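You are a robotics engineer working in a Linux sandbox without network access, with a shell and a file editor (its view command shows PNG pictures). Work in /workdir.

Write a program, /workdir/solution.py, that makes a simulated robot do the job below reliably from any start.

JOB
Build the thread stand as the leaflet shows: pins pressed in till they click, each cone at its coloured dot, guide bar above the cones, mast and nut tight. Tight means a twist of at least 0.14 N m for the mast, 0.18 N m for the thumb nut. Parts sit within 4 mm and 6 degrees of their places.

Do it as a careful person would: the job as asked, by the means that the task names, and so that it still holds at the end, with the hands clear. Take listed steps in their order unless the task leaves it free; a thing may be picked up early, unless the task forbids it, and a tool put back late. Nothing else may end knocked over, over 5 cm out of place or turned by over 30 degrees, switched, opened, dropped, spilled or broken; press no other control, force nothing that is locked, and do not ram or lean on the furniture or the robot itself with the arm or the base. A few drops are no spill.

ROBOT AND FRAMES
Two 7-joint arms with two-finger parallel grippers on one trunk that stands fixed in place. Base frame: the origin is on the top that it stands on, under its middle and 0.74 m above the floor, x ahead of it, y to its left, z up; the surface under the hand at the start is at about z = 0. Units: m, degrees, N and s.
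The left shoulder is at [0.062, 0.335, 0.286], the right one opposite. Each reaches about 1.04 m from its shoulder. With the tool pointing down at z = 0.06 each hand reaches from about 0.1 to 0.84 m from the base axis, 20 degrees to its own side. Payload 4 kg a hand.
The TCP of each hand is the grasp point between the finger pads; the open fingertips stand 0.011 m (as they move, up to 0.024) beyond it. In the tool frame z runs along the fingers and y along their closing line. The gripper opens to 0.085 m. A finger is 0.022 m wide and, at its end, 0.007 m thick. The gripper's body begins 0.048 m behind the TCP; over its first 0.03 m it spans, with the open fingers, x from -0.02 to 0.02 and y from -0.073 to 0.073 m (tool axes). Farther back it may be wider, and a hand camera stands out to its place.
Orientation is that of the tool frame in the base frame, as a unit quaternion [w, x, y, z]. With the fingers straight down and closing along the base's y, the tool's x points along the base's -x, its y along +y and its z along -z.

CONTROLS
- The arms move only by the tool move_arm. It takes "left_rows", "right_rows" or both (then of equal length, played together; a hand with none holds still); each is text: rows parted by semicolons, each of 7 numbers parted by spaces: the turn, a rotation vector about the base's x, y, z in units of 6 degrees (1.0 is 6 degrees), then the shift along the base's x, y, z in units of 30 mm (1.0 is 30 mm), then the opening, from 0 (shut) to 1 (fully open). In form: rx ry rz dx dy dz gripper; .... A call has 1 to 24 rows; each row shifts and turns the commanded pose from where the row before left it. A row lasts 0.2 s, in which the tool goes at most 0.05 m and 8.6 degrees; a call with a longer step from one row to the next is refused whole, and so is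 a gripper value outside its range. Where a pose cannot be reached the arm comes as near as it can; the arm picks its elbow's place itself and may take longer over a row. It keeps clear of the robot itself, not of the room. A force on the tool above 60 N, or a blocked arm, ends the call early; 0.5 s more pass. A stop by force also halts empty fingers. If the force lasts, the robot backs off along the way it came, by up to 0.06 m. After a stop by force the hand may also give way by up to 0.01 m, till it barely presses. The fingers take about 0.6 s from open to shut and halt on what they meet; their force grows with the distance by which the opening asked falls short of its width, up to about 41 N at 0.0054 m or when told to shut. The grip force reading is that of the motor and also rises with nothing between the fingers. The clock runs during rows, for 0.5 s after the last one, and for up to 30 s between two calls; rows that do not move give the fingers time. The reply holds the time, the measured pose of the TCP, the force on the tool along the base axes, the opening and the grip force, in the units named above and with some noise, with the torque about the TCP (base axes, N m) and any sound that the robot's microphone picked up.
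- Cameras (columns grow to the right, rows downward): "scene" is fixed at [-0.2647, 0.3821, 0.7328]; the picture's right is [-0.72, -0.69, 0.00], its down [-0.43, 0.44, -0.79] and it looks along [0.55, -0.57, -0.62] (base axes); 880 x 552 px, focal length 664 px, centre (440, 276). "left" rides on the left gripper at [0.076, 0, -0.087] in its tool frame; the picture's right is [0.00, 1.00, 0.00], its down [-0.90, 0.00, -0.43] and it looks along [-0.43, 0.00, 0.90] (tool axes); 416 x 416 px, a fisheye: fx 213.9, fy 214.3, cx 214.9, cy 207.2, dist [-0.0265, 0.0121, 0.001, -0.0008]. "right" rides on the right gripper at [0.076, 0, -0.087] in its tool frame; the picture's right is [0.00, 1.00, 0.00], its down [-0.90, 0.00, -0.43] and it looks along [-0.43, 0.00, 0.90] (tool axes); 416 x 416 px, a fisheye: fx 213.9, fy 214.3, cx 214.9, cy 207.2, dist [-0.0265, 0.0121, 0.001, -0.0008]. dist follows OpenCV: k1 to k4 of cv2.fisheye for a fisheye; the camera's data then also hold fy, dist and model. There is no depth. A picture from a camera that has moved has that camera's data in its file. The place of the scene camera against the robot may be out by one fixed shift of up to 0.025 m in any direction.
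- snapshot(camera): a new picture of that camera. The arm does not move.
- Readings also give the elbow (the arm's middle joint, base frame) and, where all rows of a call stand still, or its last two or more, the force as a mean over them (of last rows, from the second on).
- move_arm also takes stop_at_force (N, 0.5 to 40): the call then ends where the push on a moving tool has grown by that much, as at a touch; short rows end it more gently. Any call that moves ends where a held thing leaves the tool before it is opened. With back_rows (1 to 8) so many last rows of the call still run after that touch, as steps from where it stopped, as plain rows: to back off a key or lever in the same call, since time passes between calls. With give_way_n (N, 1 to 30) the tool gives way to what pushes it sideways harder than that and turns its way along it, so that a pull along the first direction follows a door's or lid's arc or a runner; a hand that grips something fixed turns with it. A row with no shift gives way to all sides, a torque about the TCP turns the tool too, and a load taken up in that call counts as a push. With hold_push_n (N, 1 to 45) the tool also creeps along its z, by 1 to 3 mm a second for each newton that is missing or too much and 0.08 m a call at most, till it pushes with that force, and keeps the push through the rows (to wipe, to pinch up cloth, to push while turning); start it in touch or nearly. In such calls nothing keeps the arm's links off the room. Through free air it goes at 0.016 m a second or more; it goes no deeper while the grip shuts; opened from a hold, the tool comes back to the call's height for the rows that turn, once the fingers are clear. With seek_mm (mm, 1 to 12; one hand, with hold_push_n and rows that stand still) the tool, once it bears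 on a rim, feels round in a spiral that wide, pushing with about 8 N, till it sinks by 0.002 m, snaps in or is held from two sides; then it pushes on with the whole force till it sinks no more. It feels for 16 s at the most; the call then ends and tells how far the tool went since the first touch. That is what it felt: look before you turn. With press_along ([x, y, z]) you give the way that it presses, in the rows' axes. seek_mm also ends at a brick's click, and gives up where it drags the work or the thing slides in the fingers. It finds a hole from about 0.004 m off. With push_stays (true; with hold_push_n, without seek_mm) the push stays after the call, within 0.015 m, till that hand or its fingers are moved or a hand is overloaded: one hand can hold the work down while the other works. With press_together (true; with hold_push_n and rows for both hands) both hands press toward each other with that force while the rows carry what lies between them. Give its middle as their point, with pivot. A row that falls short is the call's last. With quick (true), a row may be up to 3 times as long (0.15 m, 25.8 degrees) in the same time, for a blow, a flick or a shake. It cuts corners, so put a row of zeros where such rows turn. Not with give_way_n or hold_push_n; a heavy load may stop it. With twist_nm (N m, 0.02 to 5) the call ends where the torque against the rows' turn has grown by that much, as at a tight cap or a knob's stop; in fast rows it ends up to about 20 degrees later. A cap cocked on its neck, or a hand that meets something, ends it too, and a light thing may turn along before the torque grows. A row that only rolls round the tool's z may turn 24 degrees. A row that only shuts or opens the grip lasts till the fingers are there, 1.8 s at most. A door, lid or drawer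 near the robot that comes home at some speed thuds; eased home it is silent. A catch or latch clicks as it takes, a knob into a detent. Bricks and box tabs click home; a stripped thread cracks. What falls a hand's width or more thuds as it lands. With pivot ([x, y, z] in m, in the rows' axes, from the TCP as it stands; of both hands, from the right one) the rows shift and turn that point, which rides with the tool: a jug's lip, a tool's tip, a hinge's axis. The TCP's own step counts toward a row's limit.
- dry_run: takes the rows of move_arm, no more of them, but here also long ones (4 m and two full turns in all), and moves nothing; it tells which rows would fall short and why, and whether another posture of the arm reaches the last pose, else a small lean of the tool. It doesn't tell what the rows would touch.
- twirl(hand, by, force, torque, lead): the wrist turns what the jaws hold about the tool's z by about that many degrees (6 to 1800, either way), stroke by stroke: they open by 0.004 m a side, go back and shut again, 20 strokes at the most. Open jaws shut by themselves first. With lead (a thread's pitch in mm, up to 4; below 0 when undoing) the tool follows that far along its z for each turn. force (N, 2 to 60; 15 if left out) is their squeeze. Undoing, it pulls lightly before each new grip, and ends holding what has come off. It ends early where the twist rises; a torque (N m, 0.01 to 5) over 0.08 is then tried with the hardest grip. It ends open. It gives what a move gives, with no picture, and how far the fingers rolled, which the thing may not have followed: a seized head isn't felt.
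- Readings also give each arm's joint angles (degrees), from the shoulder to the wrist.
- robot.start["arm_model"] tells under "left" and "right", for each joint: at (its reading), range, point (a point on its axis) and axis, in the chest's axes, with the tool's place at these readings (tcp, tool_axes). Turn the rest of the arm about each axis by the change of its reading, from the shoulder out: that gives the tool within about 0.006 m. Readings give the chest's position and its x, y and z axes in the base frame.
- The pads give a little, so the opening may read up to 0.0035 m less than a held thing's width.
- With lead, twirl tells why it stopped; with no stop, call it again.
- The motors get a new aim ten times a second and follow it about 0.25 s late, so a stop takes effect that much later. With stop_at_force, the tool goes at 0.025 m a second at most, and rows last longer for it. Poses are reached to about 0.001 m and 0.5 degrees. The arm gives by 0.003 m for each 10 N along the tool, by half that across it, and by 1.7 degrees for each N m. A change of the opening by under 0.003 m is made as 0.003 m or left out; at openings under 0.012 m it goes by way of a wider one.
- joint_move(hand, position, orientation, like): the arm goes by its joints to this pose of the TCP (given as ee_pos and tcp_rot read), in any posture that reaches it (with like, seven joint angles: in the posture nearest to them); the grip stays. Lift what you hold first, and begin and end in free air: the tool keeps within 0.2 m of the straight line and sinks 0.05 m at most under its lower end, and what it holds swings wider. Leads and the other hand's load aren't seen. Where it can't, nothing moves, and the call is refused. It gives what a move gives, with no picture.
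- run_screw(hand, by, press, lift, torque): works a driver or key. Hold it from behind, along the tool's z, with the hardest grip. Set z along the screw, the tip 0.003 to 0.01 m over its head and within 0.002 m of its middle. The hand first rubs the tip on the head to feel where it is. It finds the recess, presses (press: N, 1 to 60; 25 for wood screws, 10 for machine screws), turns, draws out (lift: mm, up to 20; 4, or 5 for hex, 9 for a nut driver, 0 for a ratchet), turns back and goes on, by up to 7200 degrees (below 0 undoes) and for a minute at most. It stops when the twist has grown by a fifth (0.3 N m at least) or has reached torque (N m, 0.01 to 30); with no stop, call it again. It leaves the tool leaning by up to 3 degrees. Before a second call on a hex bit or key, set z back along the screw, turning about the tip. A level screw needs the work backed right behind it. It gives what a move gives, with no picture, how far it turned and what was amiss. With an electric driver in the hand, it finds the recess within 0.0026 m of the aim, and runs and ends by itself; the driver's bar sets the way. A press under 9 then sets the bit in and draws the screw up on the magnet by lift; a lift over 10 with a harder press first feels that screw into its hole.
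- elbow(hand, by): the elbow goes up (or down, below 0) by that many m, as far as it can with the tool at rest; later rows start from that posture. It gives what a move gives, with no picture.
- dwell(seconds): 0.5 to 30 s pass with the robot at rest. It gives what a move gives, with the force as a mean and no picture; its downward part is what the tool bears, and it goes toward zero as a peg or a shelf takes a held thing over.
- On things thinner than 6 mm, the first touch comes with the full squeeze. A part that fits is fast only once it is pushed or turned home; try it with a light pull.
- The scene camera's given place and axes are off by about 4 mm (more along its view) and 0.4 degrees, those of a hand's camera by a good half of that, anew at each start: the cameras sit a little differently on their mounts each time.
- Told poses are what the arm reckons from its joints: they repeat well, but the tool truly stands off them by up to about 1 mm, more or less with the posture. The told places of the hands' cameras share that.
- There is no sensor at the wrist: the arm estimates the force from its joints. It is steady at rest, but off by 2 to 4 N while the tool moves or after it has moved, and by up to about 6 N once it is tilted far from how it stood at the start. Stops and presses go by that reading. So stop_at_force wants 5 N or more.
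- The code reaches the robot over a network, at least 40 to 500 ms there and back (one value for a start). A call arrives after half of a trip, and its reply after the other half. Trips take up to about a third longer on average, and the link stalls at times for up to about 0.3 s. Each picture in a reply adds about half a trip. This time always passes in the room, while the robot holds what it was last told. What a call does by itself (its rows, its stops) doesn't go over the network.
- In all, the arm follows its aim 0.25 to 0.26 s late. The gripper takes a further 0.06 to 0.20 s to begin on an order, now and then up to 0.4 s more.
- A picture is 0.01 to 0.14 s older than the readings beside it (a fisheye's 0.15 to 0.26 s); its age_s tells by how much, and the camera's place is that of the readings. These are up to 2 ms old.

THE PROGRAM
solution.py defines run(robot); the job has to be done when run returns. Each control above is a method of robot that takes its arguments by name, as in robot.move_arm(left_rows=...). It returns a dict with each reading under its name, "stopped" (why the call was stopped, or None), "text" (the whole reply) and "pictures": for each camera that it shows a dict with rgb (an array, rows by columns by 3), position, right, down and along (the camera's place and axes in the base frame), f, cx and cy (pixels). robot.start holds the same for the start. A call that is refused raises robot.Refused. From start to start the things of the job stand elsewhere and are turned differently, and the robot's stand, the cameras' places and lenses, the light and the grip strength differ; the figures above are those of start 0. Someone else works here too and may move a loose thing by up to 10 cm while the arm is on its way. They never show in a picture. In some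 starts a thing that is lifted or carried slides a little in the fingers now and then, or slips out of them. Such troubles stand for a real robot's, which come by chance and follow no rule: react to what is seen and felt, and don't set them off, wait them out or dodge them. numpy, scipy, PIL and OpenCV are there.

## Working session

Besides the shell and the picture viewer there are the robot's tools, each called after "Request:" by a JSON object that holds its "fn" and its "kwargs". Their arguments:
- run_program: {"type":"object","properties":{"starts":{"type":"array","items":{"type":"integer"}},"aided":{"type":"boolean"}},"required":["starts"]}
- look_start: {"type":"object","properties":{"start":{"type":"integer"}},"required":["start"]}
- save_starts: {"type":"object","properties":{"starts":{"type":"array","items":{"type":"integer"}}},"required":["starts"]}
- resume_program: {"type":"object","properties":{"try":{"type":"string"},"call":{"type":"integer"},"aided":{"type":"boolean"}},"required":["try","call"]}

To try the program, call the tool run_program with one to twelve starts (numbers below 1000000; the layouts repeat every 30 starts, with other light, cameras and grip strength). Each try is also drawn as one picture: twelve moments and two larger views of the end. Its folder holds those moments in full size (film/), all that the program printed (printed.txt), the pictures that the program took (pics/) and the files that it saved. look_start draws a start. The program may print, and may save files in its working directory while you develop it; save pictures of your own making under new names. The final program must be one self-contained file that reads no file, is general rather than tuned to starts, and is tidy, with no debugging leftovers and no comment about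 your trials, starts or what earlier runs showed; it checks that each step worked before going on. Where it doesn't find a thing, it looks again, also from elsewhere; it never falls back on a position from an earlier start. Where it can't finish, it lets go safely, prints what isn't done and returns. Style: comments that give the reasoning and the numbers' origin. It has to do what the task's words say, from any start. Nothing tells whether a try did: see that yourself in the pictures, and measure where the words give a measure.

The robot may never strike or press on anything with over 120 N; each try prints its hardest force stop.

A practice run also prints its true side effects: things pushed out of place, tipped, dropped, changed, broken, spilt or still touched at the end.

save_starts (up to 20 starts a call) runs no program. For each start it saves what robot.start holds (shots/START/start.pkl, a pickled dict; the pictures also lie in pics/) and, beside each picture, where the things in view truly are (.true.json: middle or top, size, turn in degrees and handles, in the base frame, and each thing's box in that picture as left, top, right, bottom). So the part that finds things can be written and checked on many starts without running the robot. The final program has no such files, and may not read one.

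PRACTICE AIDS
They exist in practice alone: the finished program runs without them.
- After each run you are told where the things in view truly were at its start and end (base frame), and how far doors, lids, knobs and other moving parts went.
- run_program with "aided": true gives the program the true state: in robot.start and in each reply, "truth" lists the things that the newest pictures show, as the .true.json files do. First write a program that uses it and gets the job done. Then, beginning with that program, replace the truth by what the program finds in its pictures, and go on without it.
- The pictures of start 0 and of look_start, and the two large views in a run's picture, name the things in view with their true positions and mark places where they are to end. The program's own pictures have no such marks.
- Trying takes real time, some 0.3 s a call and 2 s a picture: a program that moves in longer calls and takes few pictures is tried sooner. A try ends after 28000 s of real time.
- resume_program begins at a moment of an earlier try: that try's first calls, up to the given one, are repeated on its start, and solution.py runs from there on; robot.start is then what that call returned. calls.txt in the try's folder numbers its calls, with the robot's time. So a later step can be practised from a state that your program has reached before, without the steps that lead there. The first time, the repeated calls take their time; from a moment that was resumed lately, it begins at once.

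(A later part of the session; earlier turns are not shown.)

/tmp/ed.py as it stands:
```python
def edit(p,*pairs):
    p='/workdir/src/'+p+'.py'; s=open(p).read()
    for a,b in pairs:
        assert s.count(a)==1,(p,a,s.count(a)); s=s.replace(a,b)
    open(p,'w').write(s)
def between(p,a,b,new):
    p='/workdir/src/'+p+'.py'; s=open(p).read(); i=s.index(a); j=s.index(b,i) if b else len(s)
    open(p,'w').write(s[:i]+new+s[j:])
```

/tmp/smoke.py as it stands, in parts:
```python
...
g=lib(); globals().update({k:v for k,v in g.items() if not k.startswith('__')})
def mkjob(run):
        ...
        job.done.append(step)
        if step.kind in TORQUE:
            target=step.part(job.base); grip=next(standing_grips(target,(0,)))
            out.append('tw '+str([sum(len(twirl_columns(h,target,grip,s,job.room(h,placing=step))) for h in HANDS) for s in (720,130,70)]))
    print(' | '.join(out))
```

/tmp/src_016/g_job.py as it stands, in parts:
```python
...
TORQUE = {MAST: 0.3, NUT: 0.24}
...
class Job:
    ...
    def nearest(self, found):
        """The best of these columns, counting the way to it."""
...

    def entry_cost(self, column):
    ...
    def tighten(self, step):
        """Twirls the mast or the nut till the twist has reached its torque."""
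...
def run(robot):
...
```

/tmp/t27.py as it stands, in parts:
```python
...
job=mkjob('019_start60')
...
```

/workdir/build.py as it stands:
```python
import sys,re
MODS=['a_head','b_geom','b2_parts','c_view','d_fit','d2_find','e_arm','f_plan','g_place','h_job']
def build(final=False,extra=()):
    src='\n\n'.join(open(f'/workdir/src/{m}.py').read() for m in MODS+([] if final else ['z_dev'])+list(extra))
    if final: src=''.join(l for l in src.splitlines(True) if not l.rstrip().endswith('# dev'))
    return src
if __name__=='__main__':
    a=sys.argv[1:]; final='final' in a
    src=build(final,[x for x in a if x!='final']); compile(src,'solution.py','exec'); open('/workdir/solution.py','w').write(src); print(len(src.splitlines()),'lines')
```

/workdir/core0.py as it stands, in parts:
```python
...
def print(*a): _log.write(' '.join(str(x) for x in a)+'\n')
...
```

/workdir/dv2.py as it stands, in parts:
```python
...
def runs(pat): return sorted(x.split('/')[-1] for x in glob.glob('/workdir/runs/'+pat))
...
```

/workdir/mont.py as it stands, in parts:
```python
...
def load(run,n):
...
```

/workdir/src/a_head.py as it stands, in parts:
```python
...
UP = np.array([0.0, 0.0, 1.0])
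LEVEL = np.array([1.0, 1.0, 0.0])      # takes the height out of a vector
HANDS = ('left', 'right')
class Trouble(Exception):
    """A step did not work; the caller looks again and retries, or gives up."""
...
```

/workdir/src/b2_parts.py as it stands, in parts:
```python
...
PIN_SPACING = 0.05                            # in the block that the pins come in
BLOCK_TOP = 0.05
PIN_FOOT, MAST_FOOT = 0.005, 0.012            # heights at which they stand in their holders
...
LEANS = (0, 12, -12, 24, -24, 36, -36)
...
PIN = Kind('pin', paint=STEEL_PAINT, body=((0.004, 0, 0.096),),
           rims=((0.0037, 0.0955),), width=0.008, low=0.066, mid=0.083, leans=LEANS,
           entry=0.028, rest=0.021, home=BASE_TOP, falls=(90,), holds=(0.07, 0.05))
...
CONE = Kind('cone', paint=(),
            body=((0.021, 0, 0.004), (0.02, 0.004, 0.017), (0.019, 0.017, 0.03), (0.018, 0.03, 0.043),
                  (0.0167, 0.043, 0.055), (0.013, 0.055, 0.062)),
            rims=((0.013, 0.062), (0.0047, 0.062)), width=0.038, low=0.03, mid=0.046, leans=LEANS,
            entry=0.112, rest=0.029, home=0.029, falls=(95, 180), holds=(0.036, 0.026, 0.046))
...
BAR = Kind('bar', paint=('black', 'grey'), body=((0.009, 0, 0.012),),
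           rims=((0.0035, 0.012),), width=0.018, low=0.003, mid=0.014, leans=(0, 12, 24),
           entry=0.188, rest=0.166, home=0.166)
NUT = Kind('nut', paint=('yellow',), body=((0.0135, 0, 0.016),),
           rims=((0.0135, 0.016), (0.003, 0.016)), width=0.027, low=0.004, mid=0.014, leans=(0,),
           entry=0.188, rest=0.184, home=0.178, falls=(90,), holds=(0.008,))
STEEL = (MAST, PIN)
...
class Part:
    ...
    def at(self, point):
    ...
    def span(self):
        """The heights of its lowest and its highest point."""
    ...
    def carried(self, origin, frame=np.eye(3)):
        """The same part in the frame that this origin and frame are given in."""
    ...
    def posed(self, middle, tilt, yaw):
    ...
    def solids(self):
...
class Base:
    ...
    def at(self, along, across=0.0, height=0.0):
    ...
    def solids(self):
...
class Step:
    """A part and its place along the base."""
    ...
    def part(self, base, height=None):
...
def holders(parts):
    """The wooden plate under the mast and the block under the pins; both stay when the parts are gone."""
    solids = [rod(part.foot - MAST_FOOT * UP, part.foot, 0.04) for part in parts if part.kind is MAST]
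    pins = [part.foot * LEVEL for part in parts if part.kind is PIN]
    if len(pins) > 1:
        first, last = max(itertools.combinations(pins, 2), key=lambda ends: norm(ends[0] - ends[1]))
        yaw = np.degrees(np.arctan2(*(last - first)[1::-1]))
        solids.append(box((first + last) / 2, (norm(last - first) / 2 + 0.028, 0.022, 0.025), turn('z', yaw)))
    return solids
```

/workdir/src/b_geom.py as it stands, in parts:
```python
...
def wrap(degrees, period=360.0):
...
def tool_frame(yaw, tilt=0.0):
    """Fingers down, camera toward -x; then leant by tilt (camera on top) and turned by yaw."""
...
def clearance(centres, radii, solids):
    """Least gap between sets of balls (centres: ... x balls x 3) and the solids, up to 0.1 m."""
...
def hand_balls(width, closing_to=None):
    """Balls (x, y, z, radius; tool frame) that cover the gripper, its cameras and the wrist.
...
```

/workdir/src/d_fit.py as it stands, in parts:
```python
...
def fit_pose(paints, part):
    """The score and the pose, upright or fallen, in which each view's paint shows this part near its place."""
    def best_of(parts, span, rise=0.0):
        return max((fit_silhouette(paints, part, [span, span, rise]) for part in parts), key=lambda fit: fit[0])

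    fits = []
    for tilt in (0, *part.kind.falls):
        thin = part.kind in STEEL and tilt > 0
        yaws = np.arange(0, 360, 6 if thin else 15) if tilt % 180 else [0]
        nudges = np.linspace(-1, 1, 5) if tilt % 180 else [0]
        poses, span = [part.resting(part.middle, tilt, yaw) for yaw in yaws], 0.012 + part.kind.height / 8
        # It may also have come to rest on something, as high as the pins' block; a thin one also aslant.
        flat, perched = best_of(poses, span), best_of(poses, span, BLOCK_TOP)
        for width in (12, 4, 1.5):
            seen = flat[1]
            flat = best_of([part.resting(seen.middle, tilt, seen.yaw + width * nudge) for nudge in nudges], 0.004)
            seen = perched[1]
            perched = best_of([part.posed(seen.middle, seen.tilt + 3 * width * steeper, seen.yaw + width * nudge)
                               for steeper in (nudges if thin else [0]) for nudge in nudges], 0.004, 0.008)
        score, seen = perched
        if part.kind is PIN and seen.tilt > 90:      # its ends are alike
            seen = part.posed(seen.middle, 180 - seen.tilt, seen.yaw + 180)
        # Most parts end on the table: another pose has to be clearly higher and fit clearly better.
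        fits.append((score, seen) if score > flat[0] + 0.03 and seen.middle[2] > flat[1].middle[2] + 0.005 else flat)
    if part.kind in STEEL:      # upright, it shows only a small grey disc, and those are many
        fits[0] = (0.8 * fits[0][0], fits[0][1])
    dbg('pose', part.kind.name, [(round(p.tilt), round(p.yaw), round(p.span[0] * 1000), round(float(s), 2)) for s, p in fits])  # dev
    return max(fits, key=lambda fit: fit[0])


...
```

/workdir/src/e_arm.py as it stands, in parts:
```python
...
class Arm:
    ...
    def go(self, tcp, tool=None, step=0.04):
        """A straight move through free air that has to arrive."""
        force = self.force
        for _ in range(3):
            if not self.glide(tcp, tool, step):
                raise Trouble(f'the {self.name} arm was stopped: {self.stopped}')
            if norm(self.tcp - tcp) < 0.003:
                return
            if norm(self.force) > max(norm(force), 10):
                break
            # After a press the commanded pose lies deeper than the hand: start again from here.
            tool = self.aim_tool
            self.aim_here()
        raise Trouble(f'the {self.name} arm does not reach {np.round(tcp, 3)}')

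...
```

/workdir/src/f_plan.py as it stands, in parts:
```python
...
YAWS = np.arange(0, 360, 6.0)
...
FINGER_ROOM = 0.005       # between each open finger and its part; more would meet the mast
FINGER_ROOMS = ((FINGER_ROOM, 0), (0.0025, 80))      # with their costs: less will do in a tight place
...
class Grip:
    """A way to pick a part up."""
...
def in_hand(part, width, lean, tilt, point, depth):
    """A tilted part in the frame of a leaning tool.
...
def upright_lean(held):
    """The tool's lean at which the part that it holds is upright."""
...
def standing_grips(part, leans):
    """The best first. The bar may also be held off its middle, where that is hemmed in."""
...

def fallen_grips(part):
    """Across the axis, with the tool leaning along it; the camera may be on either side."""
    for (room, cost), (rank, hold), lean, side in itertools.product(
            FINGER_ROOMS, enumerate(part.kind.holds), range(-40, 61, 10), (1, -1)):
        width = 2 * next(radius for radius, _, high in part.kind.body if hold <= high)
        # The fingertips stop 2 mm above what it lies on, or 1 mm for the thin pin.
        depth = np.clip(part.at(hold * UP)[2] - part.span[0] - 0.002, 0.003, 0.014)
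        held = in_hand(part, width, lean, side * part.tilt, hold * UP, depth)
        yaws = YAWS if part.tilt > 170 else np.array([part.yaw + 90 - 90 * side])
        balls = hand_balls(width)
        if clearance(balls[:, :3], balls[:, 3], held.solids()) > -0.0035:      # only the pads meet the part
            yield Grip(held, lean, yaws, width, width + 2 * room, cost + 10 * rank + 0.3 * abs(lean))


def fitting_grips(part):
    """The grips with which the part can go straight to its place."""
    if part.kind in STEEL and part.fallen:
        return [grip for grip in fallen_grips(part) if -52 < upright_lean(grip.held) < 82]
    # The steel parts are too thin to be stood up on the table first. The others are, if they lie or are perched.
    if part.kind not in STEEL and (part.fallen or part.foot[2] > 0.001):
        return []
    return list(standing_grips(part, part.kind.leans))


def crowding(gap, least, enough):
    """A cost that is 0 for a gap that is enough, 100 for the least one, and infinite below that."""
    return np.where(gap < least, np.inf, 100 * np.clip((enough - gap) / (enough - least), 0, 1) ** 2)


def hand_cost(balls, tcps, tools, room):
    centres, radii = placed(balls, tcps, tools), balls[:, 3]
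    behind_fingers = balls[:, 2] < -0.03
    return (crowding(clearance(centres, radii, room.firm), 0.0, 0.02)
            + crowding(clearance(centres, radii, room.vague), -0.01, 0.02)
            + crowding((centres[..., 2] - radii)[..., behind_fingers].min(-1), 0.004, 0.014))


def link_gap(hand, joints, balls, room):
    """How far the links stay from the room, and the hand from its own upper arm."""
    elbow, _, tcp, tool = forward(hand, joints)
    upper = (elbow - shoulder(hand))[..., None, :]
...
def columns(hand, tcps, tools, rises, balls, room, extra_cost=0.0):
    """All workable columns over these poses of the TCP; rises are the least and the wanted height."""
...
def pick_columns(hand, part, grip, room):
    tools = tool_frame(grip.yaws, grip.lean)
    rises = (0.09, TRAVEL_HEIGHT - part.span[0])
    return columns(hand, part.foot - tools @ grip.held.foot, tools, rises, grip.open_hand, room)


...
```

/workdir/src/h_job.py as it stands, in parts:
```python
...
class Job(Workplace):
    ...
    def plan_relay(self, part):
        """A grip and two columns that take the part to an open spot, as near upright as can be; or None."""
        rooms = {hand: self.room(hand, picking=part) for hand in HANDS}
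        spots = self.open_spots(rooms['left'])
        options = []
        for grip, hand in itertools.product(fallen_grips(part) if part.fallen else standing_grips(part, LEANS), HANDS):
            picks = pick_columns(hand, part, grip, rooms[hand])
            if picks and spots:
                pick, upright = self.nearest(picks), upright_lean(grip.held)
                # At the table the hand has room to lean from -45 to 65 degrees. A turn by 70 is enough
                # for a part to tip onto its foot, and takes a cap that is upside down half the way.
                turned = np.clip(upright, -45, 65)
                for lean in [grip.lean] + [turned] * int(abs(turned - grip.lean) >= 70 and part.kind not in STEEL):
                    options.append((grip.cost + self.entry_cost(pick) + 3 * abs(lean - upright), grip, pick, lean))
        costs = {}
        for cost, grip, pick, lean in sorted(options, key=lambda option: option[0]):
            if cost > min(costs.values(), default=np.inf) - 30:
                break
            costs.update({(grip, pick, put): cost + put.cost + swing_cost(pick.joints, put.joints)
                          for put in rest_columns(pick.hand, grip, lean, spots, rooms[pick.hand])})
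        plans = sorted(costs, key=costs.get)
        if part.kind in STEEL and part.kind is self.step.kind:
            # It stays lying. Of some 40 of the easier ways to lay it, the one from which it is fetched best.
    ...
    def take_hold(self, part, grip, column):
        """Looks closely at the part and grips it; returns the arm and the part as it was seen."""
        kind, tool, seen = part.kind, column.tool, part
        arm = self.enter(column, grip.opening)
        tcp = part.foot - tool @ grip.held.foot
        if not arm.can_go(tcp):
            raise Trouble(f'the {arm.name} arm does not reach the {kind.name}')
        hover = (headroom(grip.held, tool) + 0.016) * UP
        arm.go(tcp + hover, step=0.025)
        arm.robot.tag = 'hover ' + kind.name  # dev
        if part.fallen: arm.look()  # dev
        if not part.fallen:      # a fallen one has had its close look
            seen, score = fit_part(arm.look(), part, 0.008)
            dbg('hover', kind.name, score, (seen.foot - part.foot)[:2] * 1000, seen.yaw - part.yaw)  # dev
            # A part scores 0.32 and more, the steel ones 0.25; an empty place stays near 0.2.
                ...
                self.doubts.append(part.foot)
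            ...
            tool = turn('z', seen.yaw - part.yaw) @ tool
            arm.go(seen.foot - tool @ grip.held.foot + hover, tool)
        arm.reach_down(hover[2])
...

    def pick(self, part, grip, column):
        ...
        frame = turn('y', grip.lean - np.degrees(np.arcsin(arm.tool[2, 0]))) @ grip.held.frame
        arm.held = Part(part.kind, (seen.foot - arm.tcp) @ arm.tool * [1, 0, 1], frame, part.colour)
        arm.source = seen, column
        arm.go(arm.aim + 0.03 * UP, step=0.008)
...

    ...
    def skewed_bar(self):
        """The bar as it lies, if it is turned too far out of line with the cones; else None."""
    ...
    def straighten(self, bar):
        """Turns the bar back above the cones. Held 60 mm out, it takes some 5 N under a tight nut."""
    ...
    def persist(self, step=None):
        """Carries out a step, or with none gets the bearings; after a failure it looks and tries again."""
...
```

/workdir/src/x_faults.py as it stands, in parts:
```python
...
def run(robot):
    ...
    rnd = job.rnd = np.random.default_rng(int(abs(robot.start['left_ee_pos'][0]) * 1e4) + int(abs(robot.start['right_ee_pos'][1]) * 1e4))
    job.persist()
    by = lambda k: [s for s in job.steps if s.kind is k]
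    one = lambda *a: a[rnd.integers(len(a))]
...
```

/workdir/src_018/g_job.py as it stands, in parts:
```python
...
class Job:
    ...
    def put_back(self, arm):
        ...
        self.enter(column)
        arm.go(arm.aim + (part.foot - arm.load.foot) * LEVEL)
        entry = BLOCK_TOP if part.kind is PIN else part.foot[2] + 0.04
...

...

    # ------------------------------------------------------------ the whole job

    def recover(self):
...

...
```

View /workdir/v/a.png

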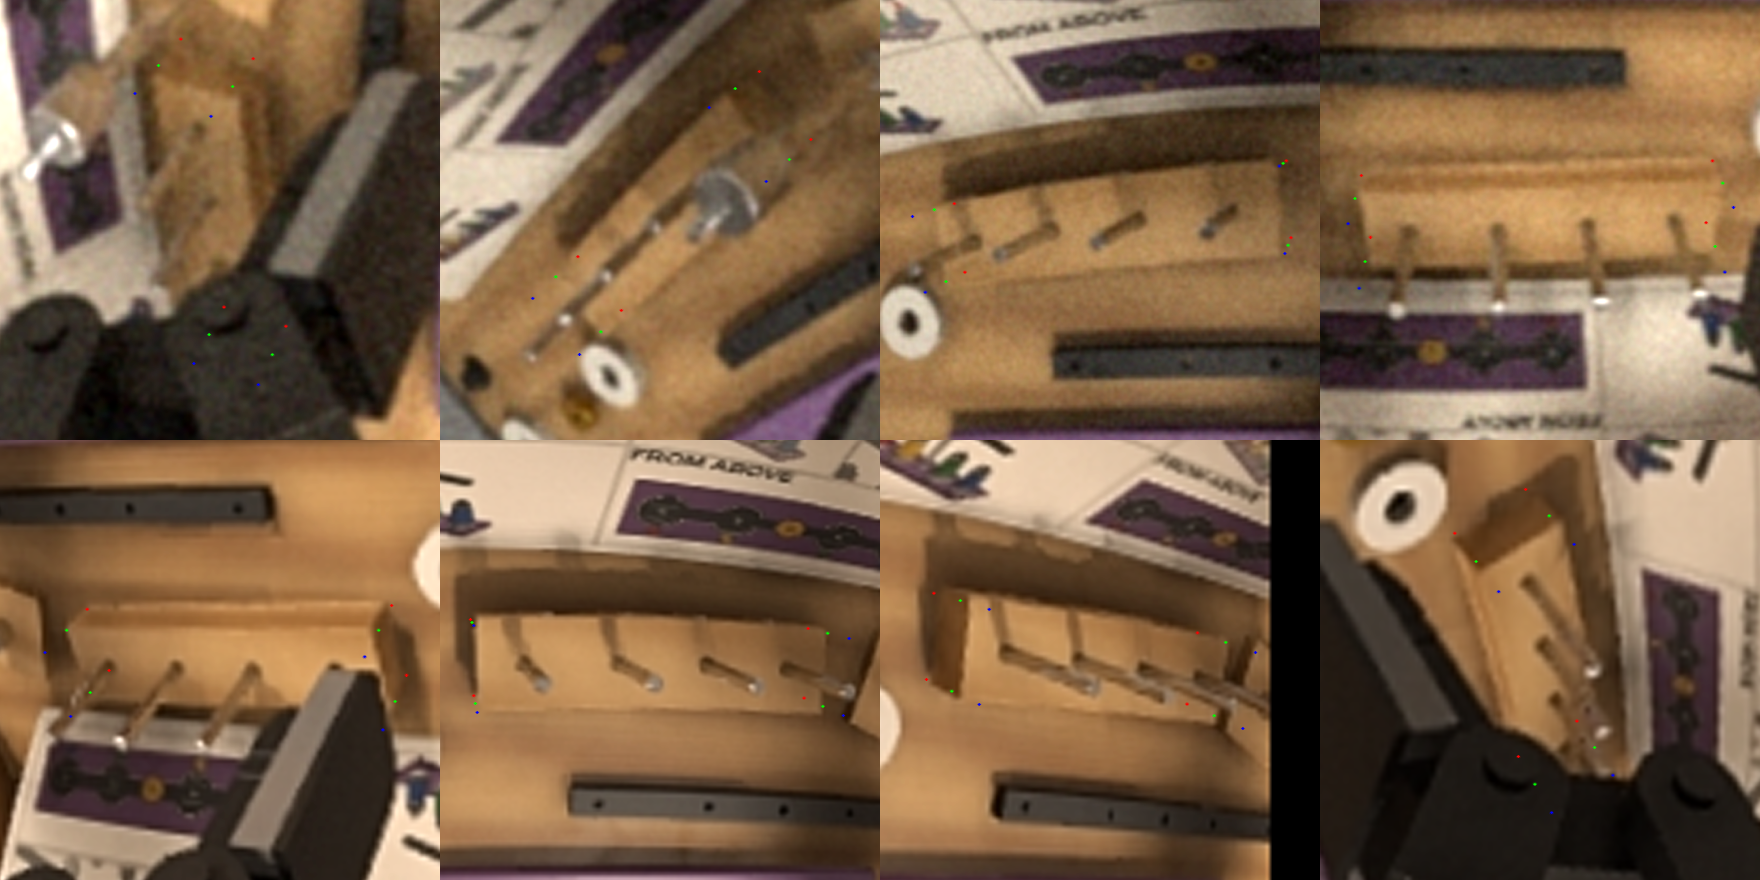

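```bash
cd /workdir && cat > /tmp/e3.py <<'EOF'
import sys; sys.path.insert(0,'/tmp')
from ed import *
edit('b2_parts',("BLOCK_TOP = 0.05","BLOCK_TOP = 0.025"),("0.028, 0.022, 0.025), turn","0.028, 0.022, BLOCK_TOP), turn"))
edit('d_fit',("""        # It may also have come to rest on something, as high as the pins' block; a thin one also aslant.
        flat, perched = best_of(poses, span), best_of(poses, span, BLOCK_TOP)""",
"""        # It may also have come to rest on something, up to 50 mm high; a thin one also aslant.
        flat, perched = best_of(poses, span), best_of(poses, span, 0.05)"""))
between('f_plan',"def fallen_grips(part):","def fitting_grips(part):",
'''def fallen_grips(part):
    """Across the axis, with the tool leaning along it; the camera may be on either side."""
    # Either end of a pin can be its top.
    poses = [part] + [part.posed(part.middle, 180 - part.tilt, part.yaw + 180)] * (part.kind is PIN)
    for pose, (room, cost), (rank, hold), lean, side in itertools.product(
            poses, FINGER_ROOMS, enumerate(part.kind.holds), range(-40, 61, 10), (1, -1)):
        width = 2 * next(radius for radius, _, high in part.kind.body if hold <= high)
        # The fingertips stop 2 mm above what it lies on, or 1 mm for the thin pin.
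        depth = np.clip(pose.at(hold * UP)[2] - pose.span[0] - 0.002, 0.003, 0.014)
        held = in_hand(pose, width, lean, side * pose.tilt, hold * UP, depth)
        yaws = YAWS if pose.tilt > 170 else np.array([pose.yaw + 90 - 90 * side])
        balls = hand_balls(width)
        if clearance(balls[:, :3], balls[:, 3], held.solids()) > -0.0035:      # only the pads meet the part
            yield Grip(held, lean, yaws, width, width + 2 * room, cost + 10 * rank + 0.3 * abs(lean))


def end_grips(part):
    """By its ends, for a cone or nut that has rolled against something. It cannot be stood up like this."""
    width = part.kind.height
    for lean, side in itertools.product(range(-40, 61, 10), (90, -90)):
        to_tool = tool_frame(part.yaw + side, lean).T
        between_pads = in_hand(part, width, lean, 0, np.zeros(3), 0.011).foot
        held = part.carried(between_pads - to_tool @ part.middle, to_tool)
        yield Grip(held, lean, np.array([part.yaw + side]), width, width + 2 * FINGER_ROOM, 0.3 * abs(lean))


def relay_grips(part):
    """The grips for taking a part to an open spot, each with a lean for setting it down and a cost."""
    for grip in fallen_grips(part) if part.fallen else standing_grips(part, LEANS):
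        # At the table the hand has room to lean from -45 to 65 degrees. A turn by 70 is enough
        # for a part to tip onto its foot, and takes a cap that is upside down half the way.
        upright = upright_lean(grip.held)
        turned = np.clip(upright, -45, 65)
        for lean in [grip.lean] + [turned] * int(abs(turned - grip.lean) >= 70 and part.kind not in STEEL):
            yield grip, lean, grip.cost + 3 * abs(lean - upright)
    if part.kind in (CONE, NUT) and abs(part.tilt - 90) < 10:
        yield from ((grip, grip.lean, grip.cost + 3 * part.tilt) for grip in end_grips(part))


''')
edit('f_plan',("columns(hand, part.foot - tools @ grip.held.foot, tools, rises, grip.open_hand, room)","columns(hand, part.middle - tools @ grip.held.middle, tools, rises, grip.open_hand, room)"))
between('h_job',"        for grip, hand in itertools.product(fallen_grips(part) if","        costs = {}",
"""        for (grip, lean, cost), hand in itertools.product(relay_grips(part), HANDS):
            picks = pick_columns(hand, part, grip, rooms[hand])
            if picks and spots:
                pick = self.nearest(picks)
                options.append((cost + self.entry_cost(pick), grip, pick, lean))
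""")
edit('h_job',
("        tcp = part.foot - tool @ grip.held.foot\n","        tcp = part.middle - tool @ grip.held.middle\n"),
("""        arm.held = Part(part.kind, (seen.foot - arm.tcp) @ arm.tool * [1, 0, 1], frame, part.colour)
""","""        middle = (seen.middle - arm.tcp) @ arm.tool * [1, 0, 1]
        arm.held = Part(part.kind, middle - frame[:, 2] * part.kind.height / 2, frame, part.colour)
"""),
("""        for _ in range(3):
            if step.kind in TORQUE:
                self.tighten(step)
            bar = step.kind in (BAR, NUT) and self.skewed_bar()
            if not bar:
                self.finished.add(step)
                return
            self.straighten(bar)
        raise Trouble('the bar does not stay above the cones')
""","""        if step.kind in TORQUE:
            self.tighten(step)
        if step.kind in (BAR, NUT):
            self.align_bar()
        self.finished.add(step)
"""),
("""    # ------------------------------------------------------------ the whole job
""","""    def align_bar(self):
        for _ in range(4):
            bar = self.skewed_bar()
            if bar is None:
                return
            # Under the tight nut the mast turns with the bar, and anticlockwise it would come loose.
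            if Step(NUT) in self.done and wrap(bar.yaw - self.base.yaw, 180) < 0:
                break
            self.straighten(bar)
        raise Trouble('the bar is not above the cones')

    # ------------------------------------------------------------ the whole job
"""))
edit('x_faults',("""    job.persist()
    by =""","""    if int(abs(robot.start['left_ee_pos'][0]) * 1e4) + int(abs(robot.start['right_ee_pos'][1]) * 1e4) not in [s + d for s in (5879, 9699) for d in range(-2, 3)]:
        globals()['ATTEMPTS'] = 8; job.__class__ = Job
        return job.build()
    job.persist()
    by ="""))
EOF
python3 /tmp/e3.py && python3 build.py x_faults && python3 /tmp/t27.py | tail -12 && cat > /tmp/t28.py <<'EOF'
import sys,time; sys.path.insert(0,'/tmp')
from smoke import *
from multiprocessing import Pool
import os
cv2.setNumThreads(1)
def one(run):
    calls=[]
    g['Workplace'].inspect=lambda s,p:calls.append(p.kind.name)
    try: job=mkjob(run)
    except Exception as e: return run[-2:]+' ERR '+str(e)[:30]
    return f"{run[-2:]}:{len(job.loose)}{calls or ''}"
if __name__=='__main__':
    R=[r for r in runs('01[789]_*')+runs('02[01]_*') if os.path.exists(f'runs/{r}/p026.pkl')]
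    with Pool(2,maxtasksperchild=2) as p: print(' '.join(p.map(one,R,1)))
EOF
python3 /tmp/t28.py
```

```text
2452 lines
0 {'left': 0, 'right': 46} (-10, 'right', 37) 6
30 {'left': 0, 'right': 64} (10, 'right', 34) 6
60 {'left': 0, 'right': 36} (40, 'left', 32) 6
90 {'left': 0, 'right': 0} (0, 'right', 10) 6
120 {'left': 40, 'right': 44} (50, 'left', 66) 7
150 {'left': 36, 'right': 36} (-40, 'left', 9) 7
180 {'left': 0, 'right': 52} (-10, 'right', 30) 6
210 {'left': 0, 'right': 70} (-30, 'right', 56) 7
240 {'left': 0, 'right': 42} (50, 'right', 64) 6
270 {'left': 0, 'right': 0} (0, 'right', 10) 6
300 {'left': 34, 'right': 36} (20, 'right', 63) 6
330 {'left': 36, 'right': 28} (40, 'left', 10) 6
t0:19 t1:19 13:19 15:19 t2:19 22:19 23:19 28:19 t3:19 t4:19 t5:19 t8:19 36:19 37:19 39:19 40:19 41:19 42:19 44:19 46:19 45:19 52:19 53:19 60:19 61:19 62:19 63:19 64:19 65:19 66:19 67:19 68:19 69:19 70:19 74:19 77:19 78:19 79:19 80:19 82:19
```

```bash
cd /workdir && python3 - <<'EOF'
import sys; sys.path.insert(0,'/tmp')
from ed import *
edit('h_job',("arm.go(arm.aim + (part.foot - arm.load.foot) * LEVEL)","arm.go(arm.aim + (part.middle - arm.load.middle) * LEVEL)"),
("arm.go(seen.foot - tool @ grip.held.foot + hover, tool)","arm.go(seen.middle - tool @ grip.held.middle + hover, tool)"))
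EOF
python3 build.py x_faults && python3 /tmp/smoke.py 020_start63 && mkdir -p tools && cp /tmp/ed.py /tmp/smoke.py /tmp/t2[3-8].py tools/
```

```text
2452 lines
020_start63 19 Counter() 13.3
mast r l0 c0 0.9s | tw [277, 497, 717] | pin r l0 c1 4.9s | pin l l0 c8 3.1s | pin r l0 c2 2.3s | pin l l12 c8 2.3s | seat l l36 c8 6.7s | seat r l36 c8 3.6s | seat l l36 c21 4.9s | seat r l36 c8 2.4s | cone l l-24 c64 4.7s | cone r l-12 c2 2.9s | cone r l0 c3 3.8s | cone r l-24 c5 3.5s | cap r l0 c5 11.6s | cap l l0 c5 8.2s | cap r l0 c8 7.2s | cap l l12 c8 5.0s | bar r l12 c16 0.7s | nut r l0 c8 0.7s | tw [279, 499, 719]
```

Request:
{"fn": "run_program", "kwargs": {"starts": [87,90,112,103,98,118,93,94,92]}}

```text
start 87: the program ran to its end; ended at 2783 s after 1181 calls; force stops 0; side effects: none; picture: runs/024_start87/film.png
truly, at the start (base frame, m): thread stand base middle [0.248, -0.017, 0.015], turned -91.0 degrees; cone seat middle [0.347, 0.16, 0.007], turned -92.0 degrees; thread cone middle [0.393, -0.476, 0.031], turned -168.0 degrees; spool cap middle [0.186, 0.234, 0.008], turned -117.0 degrees; cone seat middle [0.146, 0.356, 0.007], turned 87.0 degrees; thread cone middle [0.158, -0.119, 0.031], turned -80.0 degrees; spool cap middle [0.076, -0.055, 0.008], turned -37.0 degrees; cone seat middle [0.084, 0.054, 0.007], turned -14.0 degrees; thread cone middle [0.299, -0.317, 0.031], turned -101.0 degrees; spool cap middle [0.339, 0.093, 0.008], turned -20.0 degrees; cone seat middle [0.353, 0.26, 0.007], turned -138.0 degrees; thread cone middle [0.266, -0.24, 0.031], turned -45.0 degrees; spool cap middle [0.47, 0.274, 0.008], turned 132.0 degrees; guide bar middle [0.33, -0.106, 0.006], turned -91.0 degrees; mast middle [0.405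, -0.224, 0.098], turned -177.0 degrees; spool pin middle [0.426, 0.048, 0.053], turned 175.0 degrees
truly, at the end (base frame, m): thread stand base middle [0.248, -0.018, 0.015], turned -91.0 degrees; cone seat middle [0.247, -0.07, 0.023], turned -83.0 degrees; thread cone middle [0.393, -0.476, 0.031], turned -168.0 degrees; spool cap middle [0.186, 0.234, 0.008], turned -117.0 degrees; cone seat middle [0.146, 0.356, 0.007], turned 87.0 degrees; thread cone middle [0.158, -0.119, 0.031], turned -80.0 degrees; spool cap middle [0.076, -0.055, 0.008], turned -37.0 degrees; cone seat middle [0.084, 0.054, 0.007], turned -14.0 degrees; thread cone middle [0.247, -0.071, 0.06], turned 10.0 degrees; spool cap middle [0.247, -0.071, 0.099], turned 75.0 degrees; cone seat middle [0.246, -0.14, 0.023], turned -91.0 degrees; thread cone middle [0.246, -0.14, 0.06], turned 42.0 degrees; spool cap middle [0.246, -0.14, 0.099], turned 11.0 degrees; guide bar middle [0.247, -0.018, 0.172], turned -100.0 degrees; mast middle [0.248, -0.018, 0.102], turned -178.0 degrees; spool pin middle [0.426, 0.048, 0.053], turned 175.0 degrees
pin at socket 3: the part slipped out of the fingers
blue cone at socket 4: the part slipped out of the fingers
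blue cone at socket 4: it does not go on
blue cone at socket 4: the part slipped out of the fingers
blue cone at socket 4: the part slipped out of the fingers
cap at socket 4: the part slipped out of the fingers
nut: the part slipped out of the fingers
nut: the bar is not above the cones
nut: the bar is not above the cones
nut: the bar is not above the cones
nut: the bar is not above the cones
FAILED the nut failed 5 times

start 90: the program ran to its end; ended at 2360 s after 1017 calls; force stops 0; side effects: none; picture: runs/024_start90/film.png
truly, at the start (base frame, m): thread stand base middle [0.245, -0.135, 0.015], turned -90.0 degrees; cone seat middle [0.364, 0.034, 0.007], turned 3.0 degrees; thread cone middle [0.368, -0.571, 0.031], turned 122.0 degrees; spool cap middle [0.162, -0.007, 0.008], turned -55.0 degrees; cone seat middle [0.362, 0.188, 0.007], turned 100.0 degrees; thread cone middle [0.186, -0.42, 0.031], turned -45.0 degrees; spool cap middle [0.072, -0.099, 0.008], turned 70.0 degrees; cone seat middle [0.253, 0.136, 0.007], turned -102.0 degrees; thread cone middle [0.371, -0.415, 0.031], turned -117.0 degrees; spool cap middle [0.429, 0.19, 0.008], turned -54.0 degrees; cone seat middle [0.14, 0.082, 0.007], turned -57.0 degrees; thread cone middle [0.279, -0.483, 0.031], turned -69.0 degrees; spool cap middle [0.121, -0.186, 0.008], turned 146.0 degrees; guide bar middle [0.328, -0.205, 0.006], turned -91.0 degrees; mast middle [0.409, -0.285, 0.098], turned 164.0 degrees; spool pin middle [0.413, -0.036, 0.053], turned -178.0 degrees
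truly, at the end (base frame, m): thread stand base middle [0.245, -0.135, 0.015], turned -90.0 degrees; cone seat middle [0.245, -0.013, 0.023], turned -22.0 degrees; thread cone middle [0.245, -0.013, 0.06], turned 172.0 degrees; spool cap middle [0.137, 0.434, 0.008], turned -135.0 degrees; cone seat middle [0.245, -0.256, 0.023], turned 70.0 degrees; thread cone middle [0.186, -0.42, 0.031], turned -45.0 degrees; spool cap middle [0.245, -0.259, 0.099], turned -111.0 degrees; cone seat middle [0.253, 0.136, 0.007], turned -102.0 degrees; thread cone middle [0.379, -0.424, 0.031], turned -114.0 degrees; spool cap middle [0.244, -0.012, 0.099], turned -125.0 degrees; cone seat middle [0.14, 0.082, 0.007], turned -57.0 degrees; thread cone middle [0.245, -0.258, 0.06], turned -75.0 degrees; spool cap middle [0.121, -0.186, 0.008], turned 146.0 degrees; guide bar middle [0.244, -0.135, 0.172], turned -90.0 degrees; mast middle [0.245, -0.135, 0.102], turned 117.0 degrees; spool pin middle [0.415, -0.086, 0.053], turned -178.0 degrees
mast: the part slipped out of the fingers
red cone at socket 1: the part slipped out of the fingers
cap at socket 1: the part slipped out of the fingers
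cap at socket 4: the part slipped out of the fingers
cap at socket 4: no hand gets at the cap
nut: the part slipped out of the fingers
nut: no hand gets at the nut
nut: no hand gets at the nut
nut: no hand gets at the nut
nut: no hand gets at the nut
FAILED the nut failed 5 times

start 112: the program ran to its end; ended at 1986 s after 978 calls; force stops 0; side effects: none; picture: runs/024_start112/film.png
truly, at the start (base frame, m): thread stand base middle [0.219, -0.282, 0.015], turned 84.0 degrees; cone seat middle [0.305, 0.206, 0.007], turned -176.0 degrees; thread cone middle [0.286, -0.487, 0.031], turned 137.0 degrees; spool cap middle [0.469, 0.238, 0.008], turned -157.0 degrees; cone seat middle [0.137, 0.133, 0.007], turned -56.0 degrees; thread cone middle [0.317, -0.279, 0.031], turned -104.0 degrees; spool cap middle [0.301, -0.025, 0.008], turned -117.0 degrees; cone seat middle [0.329, 0.118, 0.007], turned -96.0 degrees; thread cone middle [0.379, -0.441, 0.031], turned -105.0 degrees; spool cap middle [0.246, 0.04, 0.008], turned -52.0 degrees; cone seat middle [0.179, -0.044, 0.007], turned -42.0 degrees; thread cone middle [0.367, -0.376, 0.031], turned -85.0 degrees; spool cap middle [0.268, -0.08, 0.008], turned -78.0 degrees; guide bar middle [0.373, -0.184, 0.006], turned -92.0 degrees; mast middle [0.445, -0.238, 0.098], turned -172.0 degrees; spool pin middle [0.439, 0.03, 0.053], turned 180.0 degrees
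truly, at the end (base frame, m): thread stand base middle [0.219, -0.282, 0.015], turned 84.0 degrees; cone seat middle [0.224, -0.23, 0.023], turned -128.0 degrees; thread cone middle [0.207, -0.403, 0.06], turned 89.0 degrees; spool cap middle [0.213, -0.334, 0.099], turned -157.0 degrees; cone seat middle [0.207, -0.403, 0.023], turned -61.0 degrees; thread cone middle [0.214, -0.334, 0.06], turned -14.0 degrees; spool cap middle [0.206, -0.403, 0.099], turned 142.0 degrees; cone seat middle [0.214, -0.333, 0.023], turned -72.0 degrees; thread cone middle [0.224, -0.229, 0.06], turned -128.0 degrees; spool cap middle [0.231, -0.16, 0.099], turned -41.0 degrees; cone seat middle [0.232, -0.161, 0.023], turned -24.0 degrees; thread cone middle [0.232, -0.16, 0.06], turned -61.0 degrees; spool cap middle [0.224, -0.23, 0.099], turned -65.0 degrees; guide bar middle [0.219, -0.282, 0.172], turned -95.0 degrees; mast middle [0.219, -0.282, 0.102], turned -140.0 degrees; spool pin middle [0.214, -0.334, 0.064], turned -162.0 degrees
The thread stand is built.

start 103: the program ran to its end; ended at 1552 s after 782 calls; force stops 0; side effects: none; picture: runs/024_start103/film.png
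truly, at the start (base frame, m): thread stand base middle [0.151, -0.131, 0.015], turned 91.0 degrees; cone seat middle [0.094, 0.111, 0.007], turned -71.0 degrees; thread cone middle [0.28, -0.59, 0.031], turned -174.0 degrees; spool cap middle [0.425, 0.189, 0.008], turned 104.0 degrees; cone seat middle [0.107, 0.212, 0.007], turned -70.0 degrees; thread cone middle [0.149, -0.392, 0.031], turned -8.0 degrees; spool cap middle [0.181, 0.071, 0.008], turned 150.0 degrees; cone seat middle [0.29, -0.004, 0.007], turned -77.0 degrees; thread cone middle [0.22, -0.333, 0.031], turned -46.0 degrees; spool cap middle [0.408, 0.065, 0.008], turned 116.0 degrees; cone seat middle [0.353, 0.176, 0.007], turned 56.0 degrees; thread cone middle [0.337, -0.385, 0.031], turned 42.0 degrees; spool cap middle [0.276, -0.123, 0.008], turned -38.0 degrees; guide bar middle [0.346, -0.192, 0.006], turned -90.0 degrees; mast middle [0.409, -0.292, 0.098], turned 178.0 degrees; spool pin middle [0.419, -0.041, 0.053], turned 174.0 degrees
truly, at the end (base frame, m): thread stand base middle [0.151, -0.131, 0.015], turned 91.0 degrees; cone seat middle [0.153, -0.253, 0.023], turned -39.0 degrees; thread cone middle [0.153, -0.253, 0.06], turned -167.0 degrees; spool cap middle [0.15, -0.009, 0.099], turned -4.0 degrees; cone seat middle [0.15, -0.009, 0.023], turned -16.0 degrees; thread cone middle [0.152, -0.182, 0.06], turned 11.0 degrees; spool cap middle [0.153, -0.253, 0.099], turned -138.0 degrees; cone seat middle [0.152, -0.182, 0.023], turned -115.0 degrees; thread cone middle [0.152, -0.079, 0.06], turned -63.0 degrees; spool cap middle [0.152, -0.183, 0.099], turned 117.0 degrees; cone seat middle [0.151, -0.079, 0.023], turned 21.0 degrees; thread cone middle [0.15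, -0.008, 0.06], turned 78.0 degrees; spool cap middle [0.151, -0.079, 0.099], turned -71.0 degrees; guide bar middle [0.152, -0.131, 0.172], turned -90.0 degrees; mast middle [0.151, -0.131, 0.102], turned -121.0 degrees; spool pin middle [0.152, -0.183, 0.064], turned 61.0 degrees
The thread stand is built.

start 98: the program ran to its end; ended at 1927 s after 902 calls; force stops 0; side effects: none; picture: runs/024_start98/film.png
truly, at the start (base frame, m): thread stand base middle [0.253, -0.173, 0.015], turned -88.0 degrees; cone seat middle [0.182, 0.028, 0.007], turned -90.0 degrees; thread cone middle [0.382, -0.547, 0.031], turned 34.0 degrees; spool cap middle [0.377, 0.071, 0.008], turned 4.0 degrees; cone seat middle [0.223, 0.112, 0.007], turned -139.0 degrees; thread cone middle [0.243, -0.398, 0.031], turned -40.0 degrees; spool cap middle [0.054, 0.083, 0.008], turned 17.0 degrees; cone seat middle [0.312, 0.032, 0.007], turned 164.0 degrees; thread cone middle [0.272, -0.491, 0.031], turned -83.0 degrees; spool cap middle [0.095, -0.161, 0.008], turned -130.0 degrees; cone seat middle [0.009, -0.114, 0.007], turned 130.0 degrees; thread cone middle [0.141, -0.451, 0.031], turned -175.0 degrees; spool cap middle [0.154, -0.132, 0.008], turned 146.0 degrees; guide bar middle [0.332, -0.246, 0.006], turned -92.0 degrees; mast middle [0.401, -0.333, 0.098], turned -178.0 degrees; spool pin middle [0.421, -0.104, 0.053], turned -179.0 degrees
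truly, at the end (base frame, m): thread stand base middle [0.253, -0.173, 0.015], turned -88.0 degrees; cone seat middle [0.259, -0.295, 0.023], turned -105.0 degrees; thread cone middle [0.249, -0.05, 0.06], turned 109.0 degrees; spool cap middle [0.251, -0.121, 0.099], turned -30.0 degrees; cone seat middle [0.248, -0.051, 0.023], turned -83.0 degrees; thread cone middle [0.252, -0.121, 0.06], turned -47.0 degrees; spool cap middle [0.259, -0.295, 0.099], turned 15.0 degrees; cone seat middle [0.25, -0.121, 0.023], turned 124.0 degrees; thread cone middle [0.256, -0.225, 0.06], turned -20.0 degrees; spool cap middle [0.249, -0.051, 0.099], turned -92.0 degrees; cone seat middle [0.256, -0.225, 0.023], turned 139.0 degrees; thread cone middle [0.259, -0.295, 0.06], turned -131.0 degrees; spool cap middle [0.255, -0.225, 0.099], turned 137.0 degrees; guide bar middle [0.254, -0.172, 0.172], turned -88.0 degrees; mast middle [0.253, -0.173, 0.102], turned -146.0 degrees; spool pin middle [0.255, -0.225, 0.064], turned 177.0 degrees
blue cone at socket 4: the part slipped in the fingers
blue cone at socket 4: the fingers did not close on the cone
bar: the part slipped out of the fingers
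The thread stand is built.

start 118: the program ran to its end; ended at 1864 s after 821 calls; force stops 0; side effects: none; picture: runs/024_start118/film.png
truly, at the start (base frame, m): thread stand base middle [0.223, -0.032, 0.015], turned -89.0 degrees; cone seat middle [0.079, 0.073, 0.007], turned 23.0 degrees; thread cone middle [0.323, -0.437, 0.031], turned -63.0 degrees; spool cap middle [0.434, 0.194, 0.008], turned 90.0 degrees; cone seat middle [0.196, 0.275, 0.007], turned -90.0 degrees; thread cone middle [0.142, -0.247, 0.031], turned -174.0 degrees; spool cap middle [0.32, 0.157, 0.008], turned 76.0 degrees; cone seat middle [-0.001, 0.103, 0.007], turned 27.0 degrees; thread cone middle [0.254, -0.243, 0.031], turned 6.0 degrees; spool cap middle [0.122, 0.256, 0.008], turned -158.0 degrees; cone seat middle [0.268, 0.267, 0.007], turned -106.0 degrees; thread cone middle [0.283, -0.314, 0.031], turned 31.0 degrees; spool cap middle [0.196, 0.187, 0.008], turned 119.0 degrees; guide bar middle [0.333, -0.082, 0.006], turned 93.0 degrees; mast middle [0.417, -0.197, 0.098], turned -174.0 degrees; spool pin middle [0.432, 0.061, 0.053], turned 179.0 degrees
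truly, at the end (base frame, m): thread stand base middle [0.223, -0.032, 0.015], turned -89.0 degrees; cone seat middle [0.224, -0.084, 0.023], turned -24.0 degrees; thread cone middle [0.222, 0.091, 0.06], turned -63.0 degrees; spool cap middle [0.222, 0.091, 0.099], turned 135.0 degrees; cone seat middle [0.224, 0.021, 0.023], turned -61.0 degrees; thread cone middle [0.223, 0.021, 0.06], turned -126.0 degrees; spool cap middle [0.223, 0.021, 0.099], turned 112.0 degrees; cone seat middle [0.224, -0.154, 0.023], turned 3.0 degrees; thread cone middle [0.224, -0.084, 0.06], turned 73.0 degrees; spool cap middle [0.225, -0.154, 0.099], turned -123.0 degrees; cone seat middle [0.222, 0.091, 0.023], turned -64.0 degrees; thread cone middle [0.225, -0.154, 0.06], turned 25.0 degrees; spool cap middle [0.224, -0.084, 0.099], turned 140.0 degrees; guide bar middle [0.224, -0.032, 0.172], turned 92.0 degrees; mast middle [0.223, -0.032, 0.102], turned -130.0 degrees; thumb nut middle [0.223, -0.032, 0.186], turned 103.0 degrees
pin at socket 3: the part slipped out of the fingers
The thread stand is built.

start 93: the program ran to its end; ended at 2355 s after 1058 calls; force stops 0; side effects: none; picture: runs/024_start93/film.png
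truly, at the start (base frame, m): thread stand base middle [0.299, -0.194, 0.015], turned -96.0 degrees; cone seat middle [0.397, 0.043, 0.007], turned 90.0 degrees; thread cone middle [0.34, -0.64, 0.031], turned 124.0 degrees; spool cap middle [0.263, 0.057, 0.008], turned -157.0 degrees; cone seat middle [0.179, 0.097, 0.007], turned 172.0 degrees; thread cone middle [0.146, -0.319, 0.031], turned 101.0 degrees; spool cap middle [0.167, -0.083, 0.008], turned 41.0 degrees; cone seat middle [0.163, 0.021, 0.007], turned 25.0 degrees; thread cone middle [0.347, -0.485, 0.031], turned -130.0 degrees; spool cap middle [0.305, 0.132, 0.008], turned -16.0 degrees; cone seat middle [0.145, 0.177, 0.007], turned 76.0 degrees; thread cone middle [0.244, -0.596, 0.031], turned 8.0 degrees; spool cap middle [0.183, -0.224, 0.008], turned -4.0 degrees; guide bar middle [0.382, -0.27, 0.006], turned -90.0 degrees; mast middle [0.443, -0.36, 0.098], turned 173.0 degrees; spool pin middle [0.452, -0.097, 0.053], turned -174.0 degrees
truly, at the end (base frame, m): thread stand base middle [0.299, -0.194, 0.015], turned -96.0 degrees; cone seat middle [0.305, -0.142, 0.023], turned 54.0 degrees; thread cone middle [0.312, -0.072, 0.06], turned -170.0 degrees; spool cap middle [0.305, -0.142, 0.099], turned -163.0 degrees; cone seat middle [0.312, -0.073, 0.023], turned -14.0 degrees; thread cone middle [0.306, -0.142, 0.06], turned -42.0 degrees; spool cap middle [0.311, -0.073, 0.099], turned 21.0 degrees; cone seat middle [0.286, -0.316, 0.023], turned -18.0 degrees; thread cone middle [0.294, -0.247, 0.06], turned -71.0 degrees; spool cap middle [0.293, -0.246, 0.099], turned 12.0 degrees; cone seat middle [0.293, -0.246, 0.023], turned 118.0 degrees; thread cone middle [0.287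, -0.316, 0.06], turned -53.0 degrees; spool cap middle [0.286, -0.316, 0.099], turned -4.0 degrees; guide bar middle [0.298, -0.194, 0.172], turned -94.0 degrees; mast middle [0.299, -0.194, 0.102], turned -119.0 degrees; thumb nut middle [0.299, -0.194, 0.186], turned -139.0 degrees
yellow cone at socket 2: the part slipped out of the fingers
yellow cone at socket 2: the left arm cannot swing there: it found no way there; nothing moved
yellow cone at socket 2: the right arm cannot swing there: it found no way there; nothing moved
yellow cone at socket 2: the part slipped out of the fingers
yellow cone at socket 2: the right arm cannot swing there: it found no way there; nothing moved
nut: the part slipped out of the fingers
The thread stand is built.

start 94: the program ran to its end; ended at 1981 s after 940 calls; force stops 0; side effects: none; picture: runs/024_start94/film.png
truly, at the start (base frame, m): thread stand base middle [0.245, 0.111, 0.015], turned 107.0 degrees; cone seat middle [0.31, 0.317, 0.007], turned -97.0 degrees; thread cone middle [0.377, -0.288, 0.031], turned -45.0 degrees; spool cap middle [0.466, 0.422, 0.008], turned 154.0 degrees; cone seat middle [0.232, 0.408, 0.007], turned -90.0 degrees; thread cone middle [0.366, -0.109, 0.031], turned -68.0 degrees; spool cap middle [0.45, 0.332, 0.008], turned 19.0 degrees; cone seat middle [0.309, 0.413, 0.007], turned -94.0 degrees; thread cone middle [0.41, -0.189, 0.031], turned 150.0 degrees; spool cap middle [0.12, 0.413, 0.008], turned 96.0 degrees; cone seat middle [0.181, 0.326, 0.007], turned -4.0 degrees; thread cone middle [0.134, -0.162, 0.031], turned -103.0 degrees; spool cap middle [0.379, 0.277, 0.008], turned -164.0 degrees; guide bar middle [0.386, 0.072, 0.006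], turned -85.0 degrees; mast middle [0.468, -0.045, 0.098], turned 165.0 degrees; spool pin middle [0.479, 0.202, 0.053], turned 170.0 degrees
truly, at the end (base frame, m): thread stand base middle [0.244, 0.111, 0.015], turned 107.0 degrees; cone seat middle [0.28, -0.006, 0.023], turned 163.0 degrees; thread cone middle [0.279, -0.005, 0.06], turned -45.0 degrees; spool cap middle [0.28, -0.005, 0.099], turned 46.0 degrees; cone seat middle [0.228, 0.161, 0.023], turned 144.0 degrees; thread cone middle [0.26, 0.062, 0.06], turned -10.0 degrees; spool cap middle [0.229, 0.161, 0.099], turned -6.0 degrees; cone seat middle [0.259, 0.062, 0.023], turned -32.0 degrees; thread cone middle [0.228, 0.161, 0.06], turned 163.0 degrees; spool cap middle [0.208, 0.228, 0.099], turned 107.0 degrees; cone seat middle [0.209, 0.228, 0.023], turned -4.0 degrees; thread cone middle [0.208, 0.228, 0.06], turned 148.0 degrees; spool cap middle [0.26, 0.062, 0.099], turned -91.0 degrees; guide bar middle [0.244, 0.111, 0.172], turned -71.0 degrees; mast middle [0.244, 0.111, 0.102], turned -152.0 degrees; spool pin middle [0.208, 0.227, 0.064], turned -131.0 degrees
seat at socket 2: the seat is no longer where it was
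seat at socket 1: the part slipped out of the fingers
yellow cone at socket 2: the part slipped out of the fingers
The thread stand is built.

start 92: the program ran to its end; ended at 1584 s after 788 calls; force stops 0; side effects: none; picture: runs/024_start92/film.png
truly, at the start (base frame, m): thread stand base middle [0.213, 0.018, 0.015], turned 64.0 degrees; cone seat middle [0.236, 0.251, 0.007], turned -97.0 degrees; thread cone middle [0.253, -0.409, 0.031], turned -120.0 degrees; spool cap middle [0.467, 0.329, 0.008], turned -134.0 degrees; cone seat middle [0.332, 0.236, 0.007], turned 143.0 degrees; thread cone middle [0.286, -0.188, 0.031], turned -112.0 degrees; spool cap middle [0.422, 0.249, 0.008], turned 20.0 degrees; cone seat middle [0.328, 0.315, 0.007], turned 26.0 degrees; thread cone middle [0.42, -0.27, 0.031], turned 125.0 degrees; spool cap middle [0.166, 0.37, 0.008], turned -9.0 degrees; cone seat middle [0.09, 0.234, 0.007], turned -16.0 degrees; thread cone middle [0.21, -0.227, 0.031], turned -15.0 degrees; spool cap middle [0.365, 0.158, 0.008], turned 54.0 degrees; guide bar middle [0.382, -0.088, 0.006], turned -89.0 degrees; mast middle [0.448, -0.157, 0.098], turned 173.0 degrees; spool pin middle [0.439, 0.153, 0.053], turned -167.0 degrees
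truly, at the end (base frame, m): thread stand base middle [0.213, 0.018, 0.015], turned 64.0 degrees; cone seat middle [0.159, -0.091, 0.023], turned -96.0 degrees; thread cone middle [0.159, -0.093, 0.06], turned -84.0 degrees; spool cap middle [0.16, -0.092, 0.099], turned -148.0 degrees; cone seat middle [0.19, -0.029, 0.023], turned -108.0 degrees; thread cone middle [0.191, -0.029, 0.06], turned -89.0 degrees; spool cap middle [0.191, -0.029, 0.099], turned 13.0 degrees; cone seat middle [0.236, 0.065, 0.023], turned 49.0 degrees; thread cone middle [0.236, 0.065, 0.06], turned -119.0 degrees; spool cap middle [0.266, 0.129, 0.099], turned -57.0 degrees; cone seat middle [0.266, 0.127, 0.023], turned 7.0 degrees; thread cone middle [0.266, 0.128, 0.06], turned 103.0 degrees; spool cap middle [0.235, 0.064, 0.099], turned 15.0 degrees; guide bar middle [0.213, 0.018, 0.172], turned 66.0 degrees; mast middle [0.213, 0.018, 0.102], turned -144.0 degrees; spool pin middle [0.266, 0.128, 0.065], turned -132.0 degrees
The thread stand is built.
```

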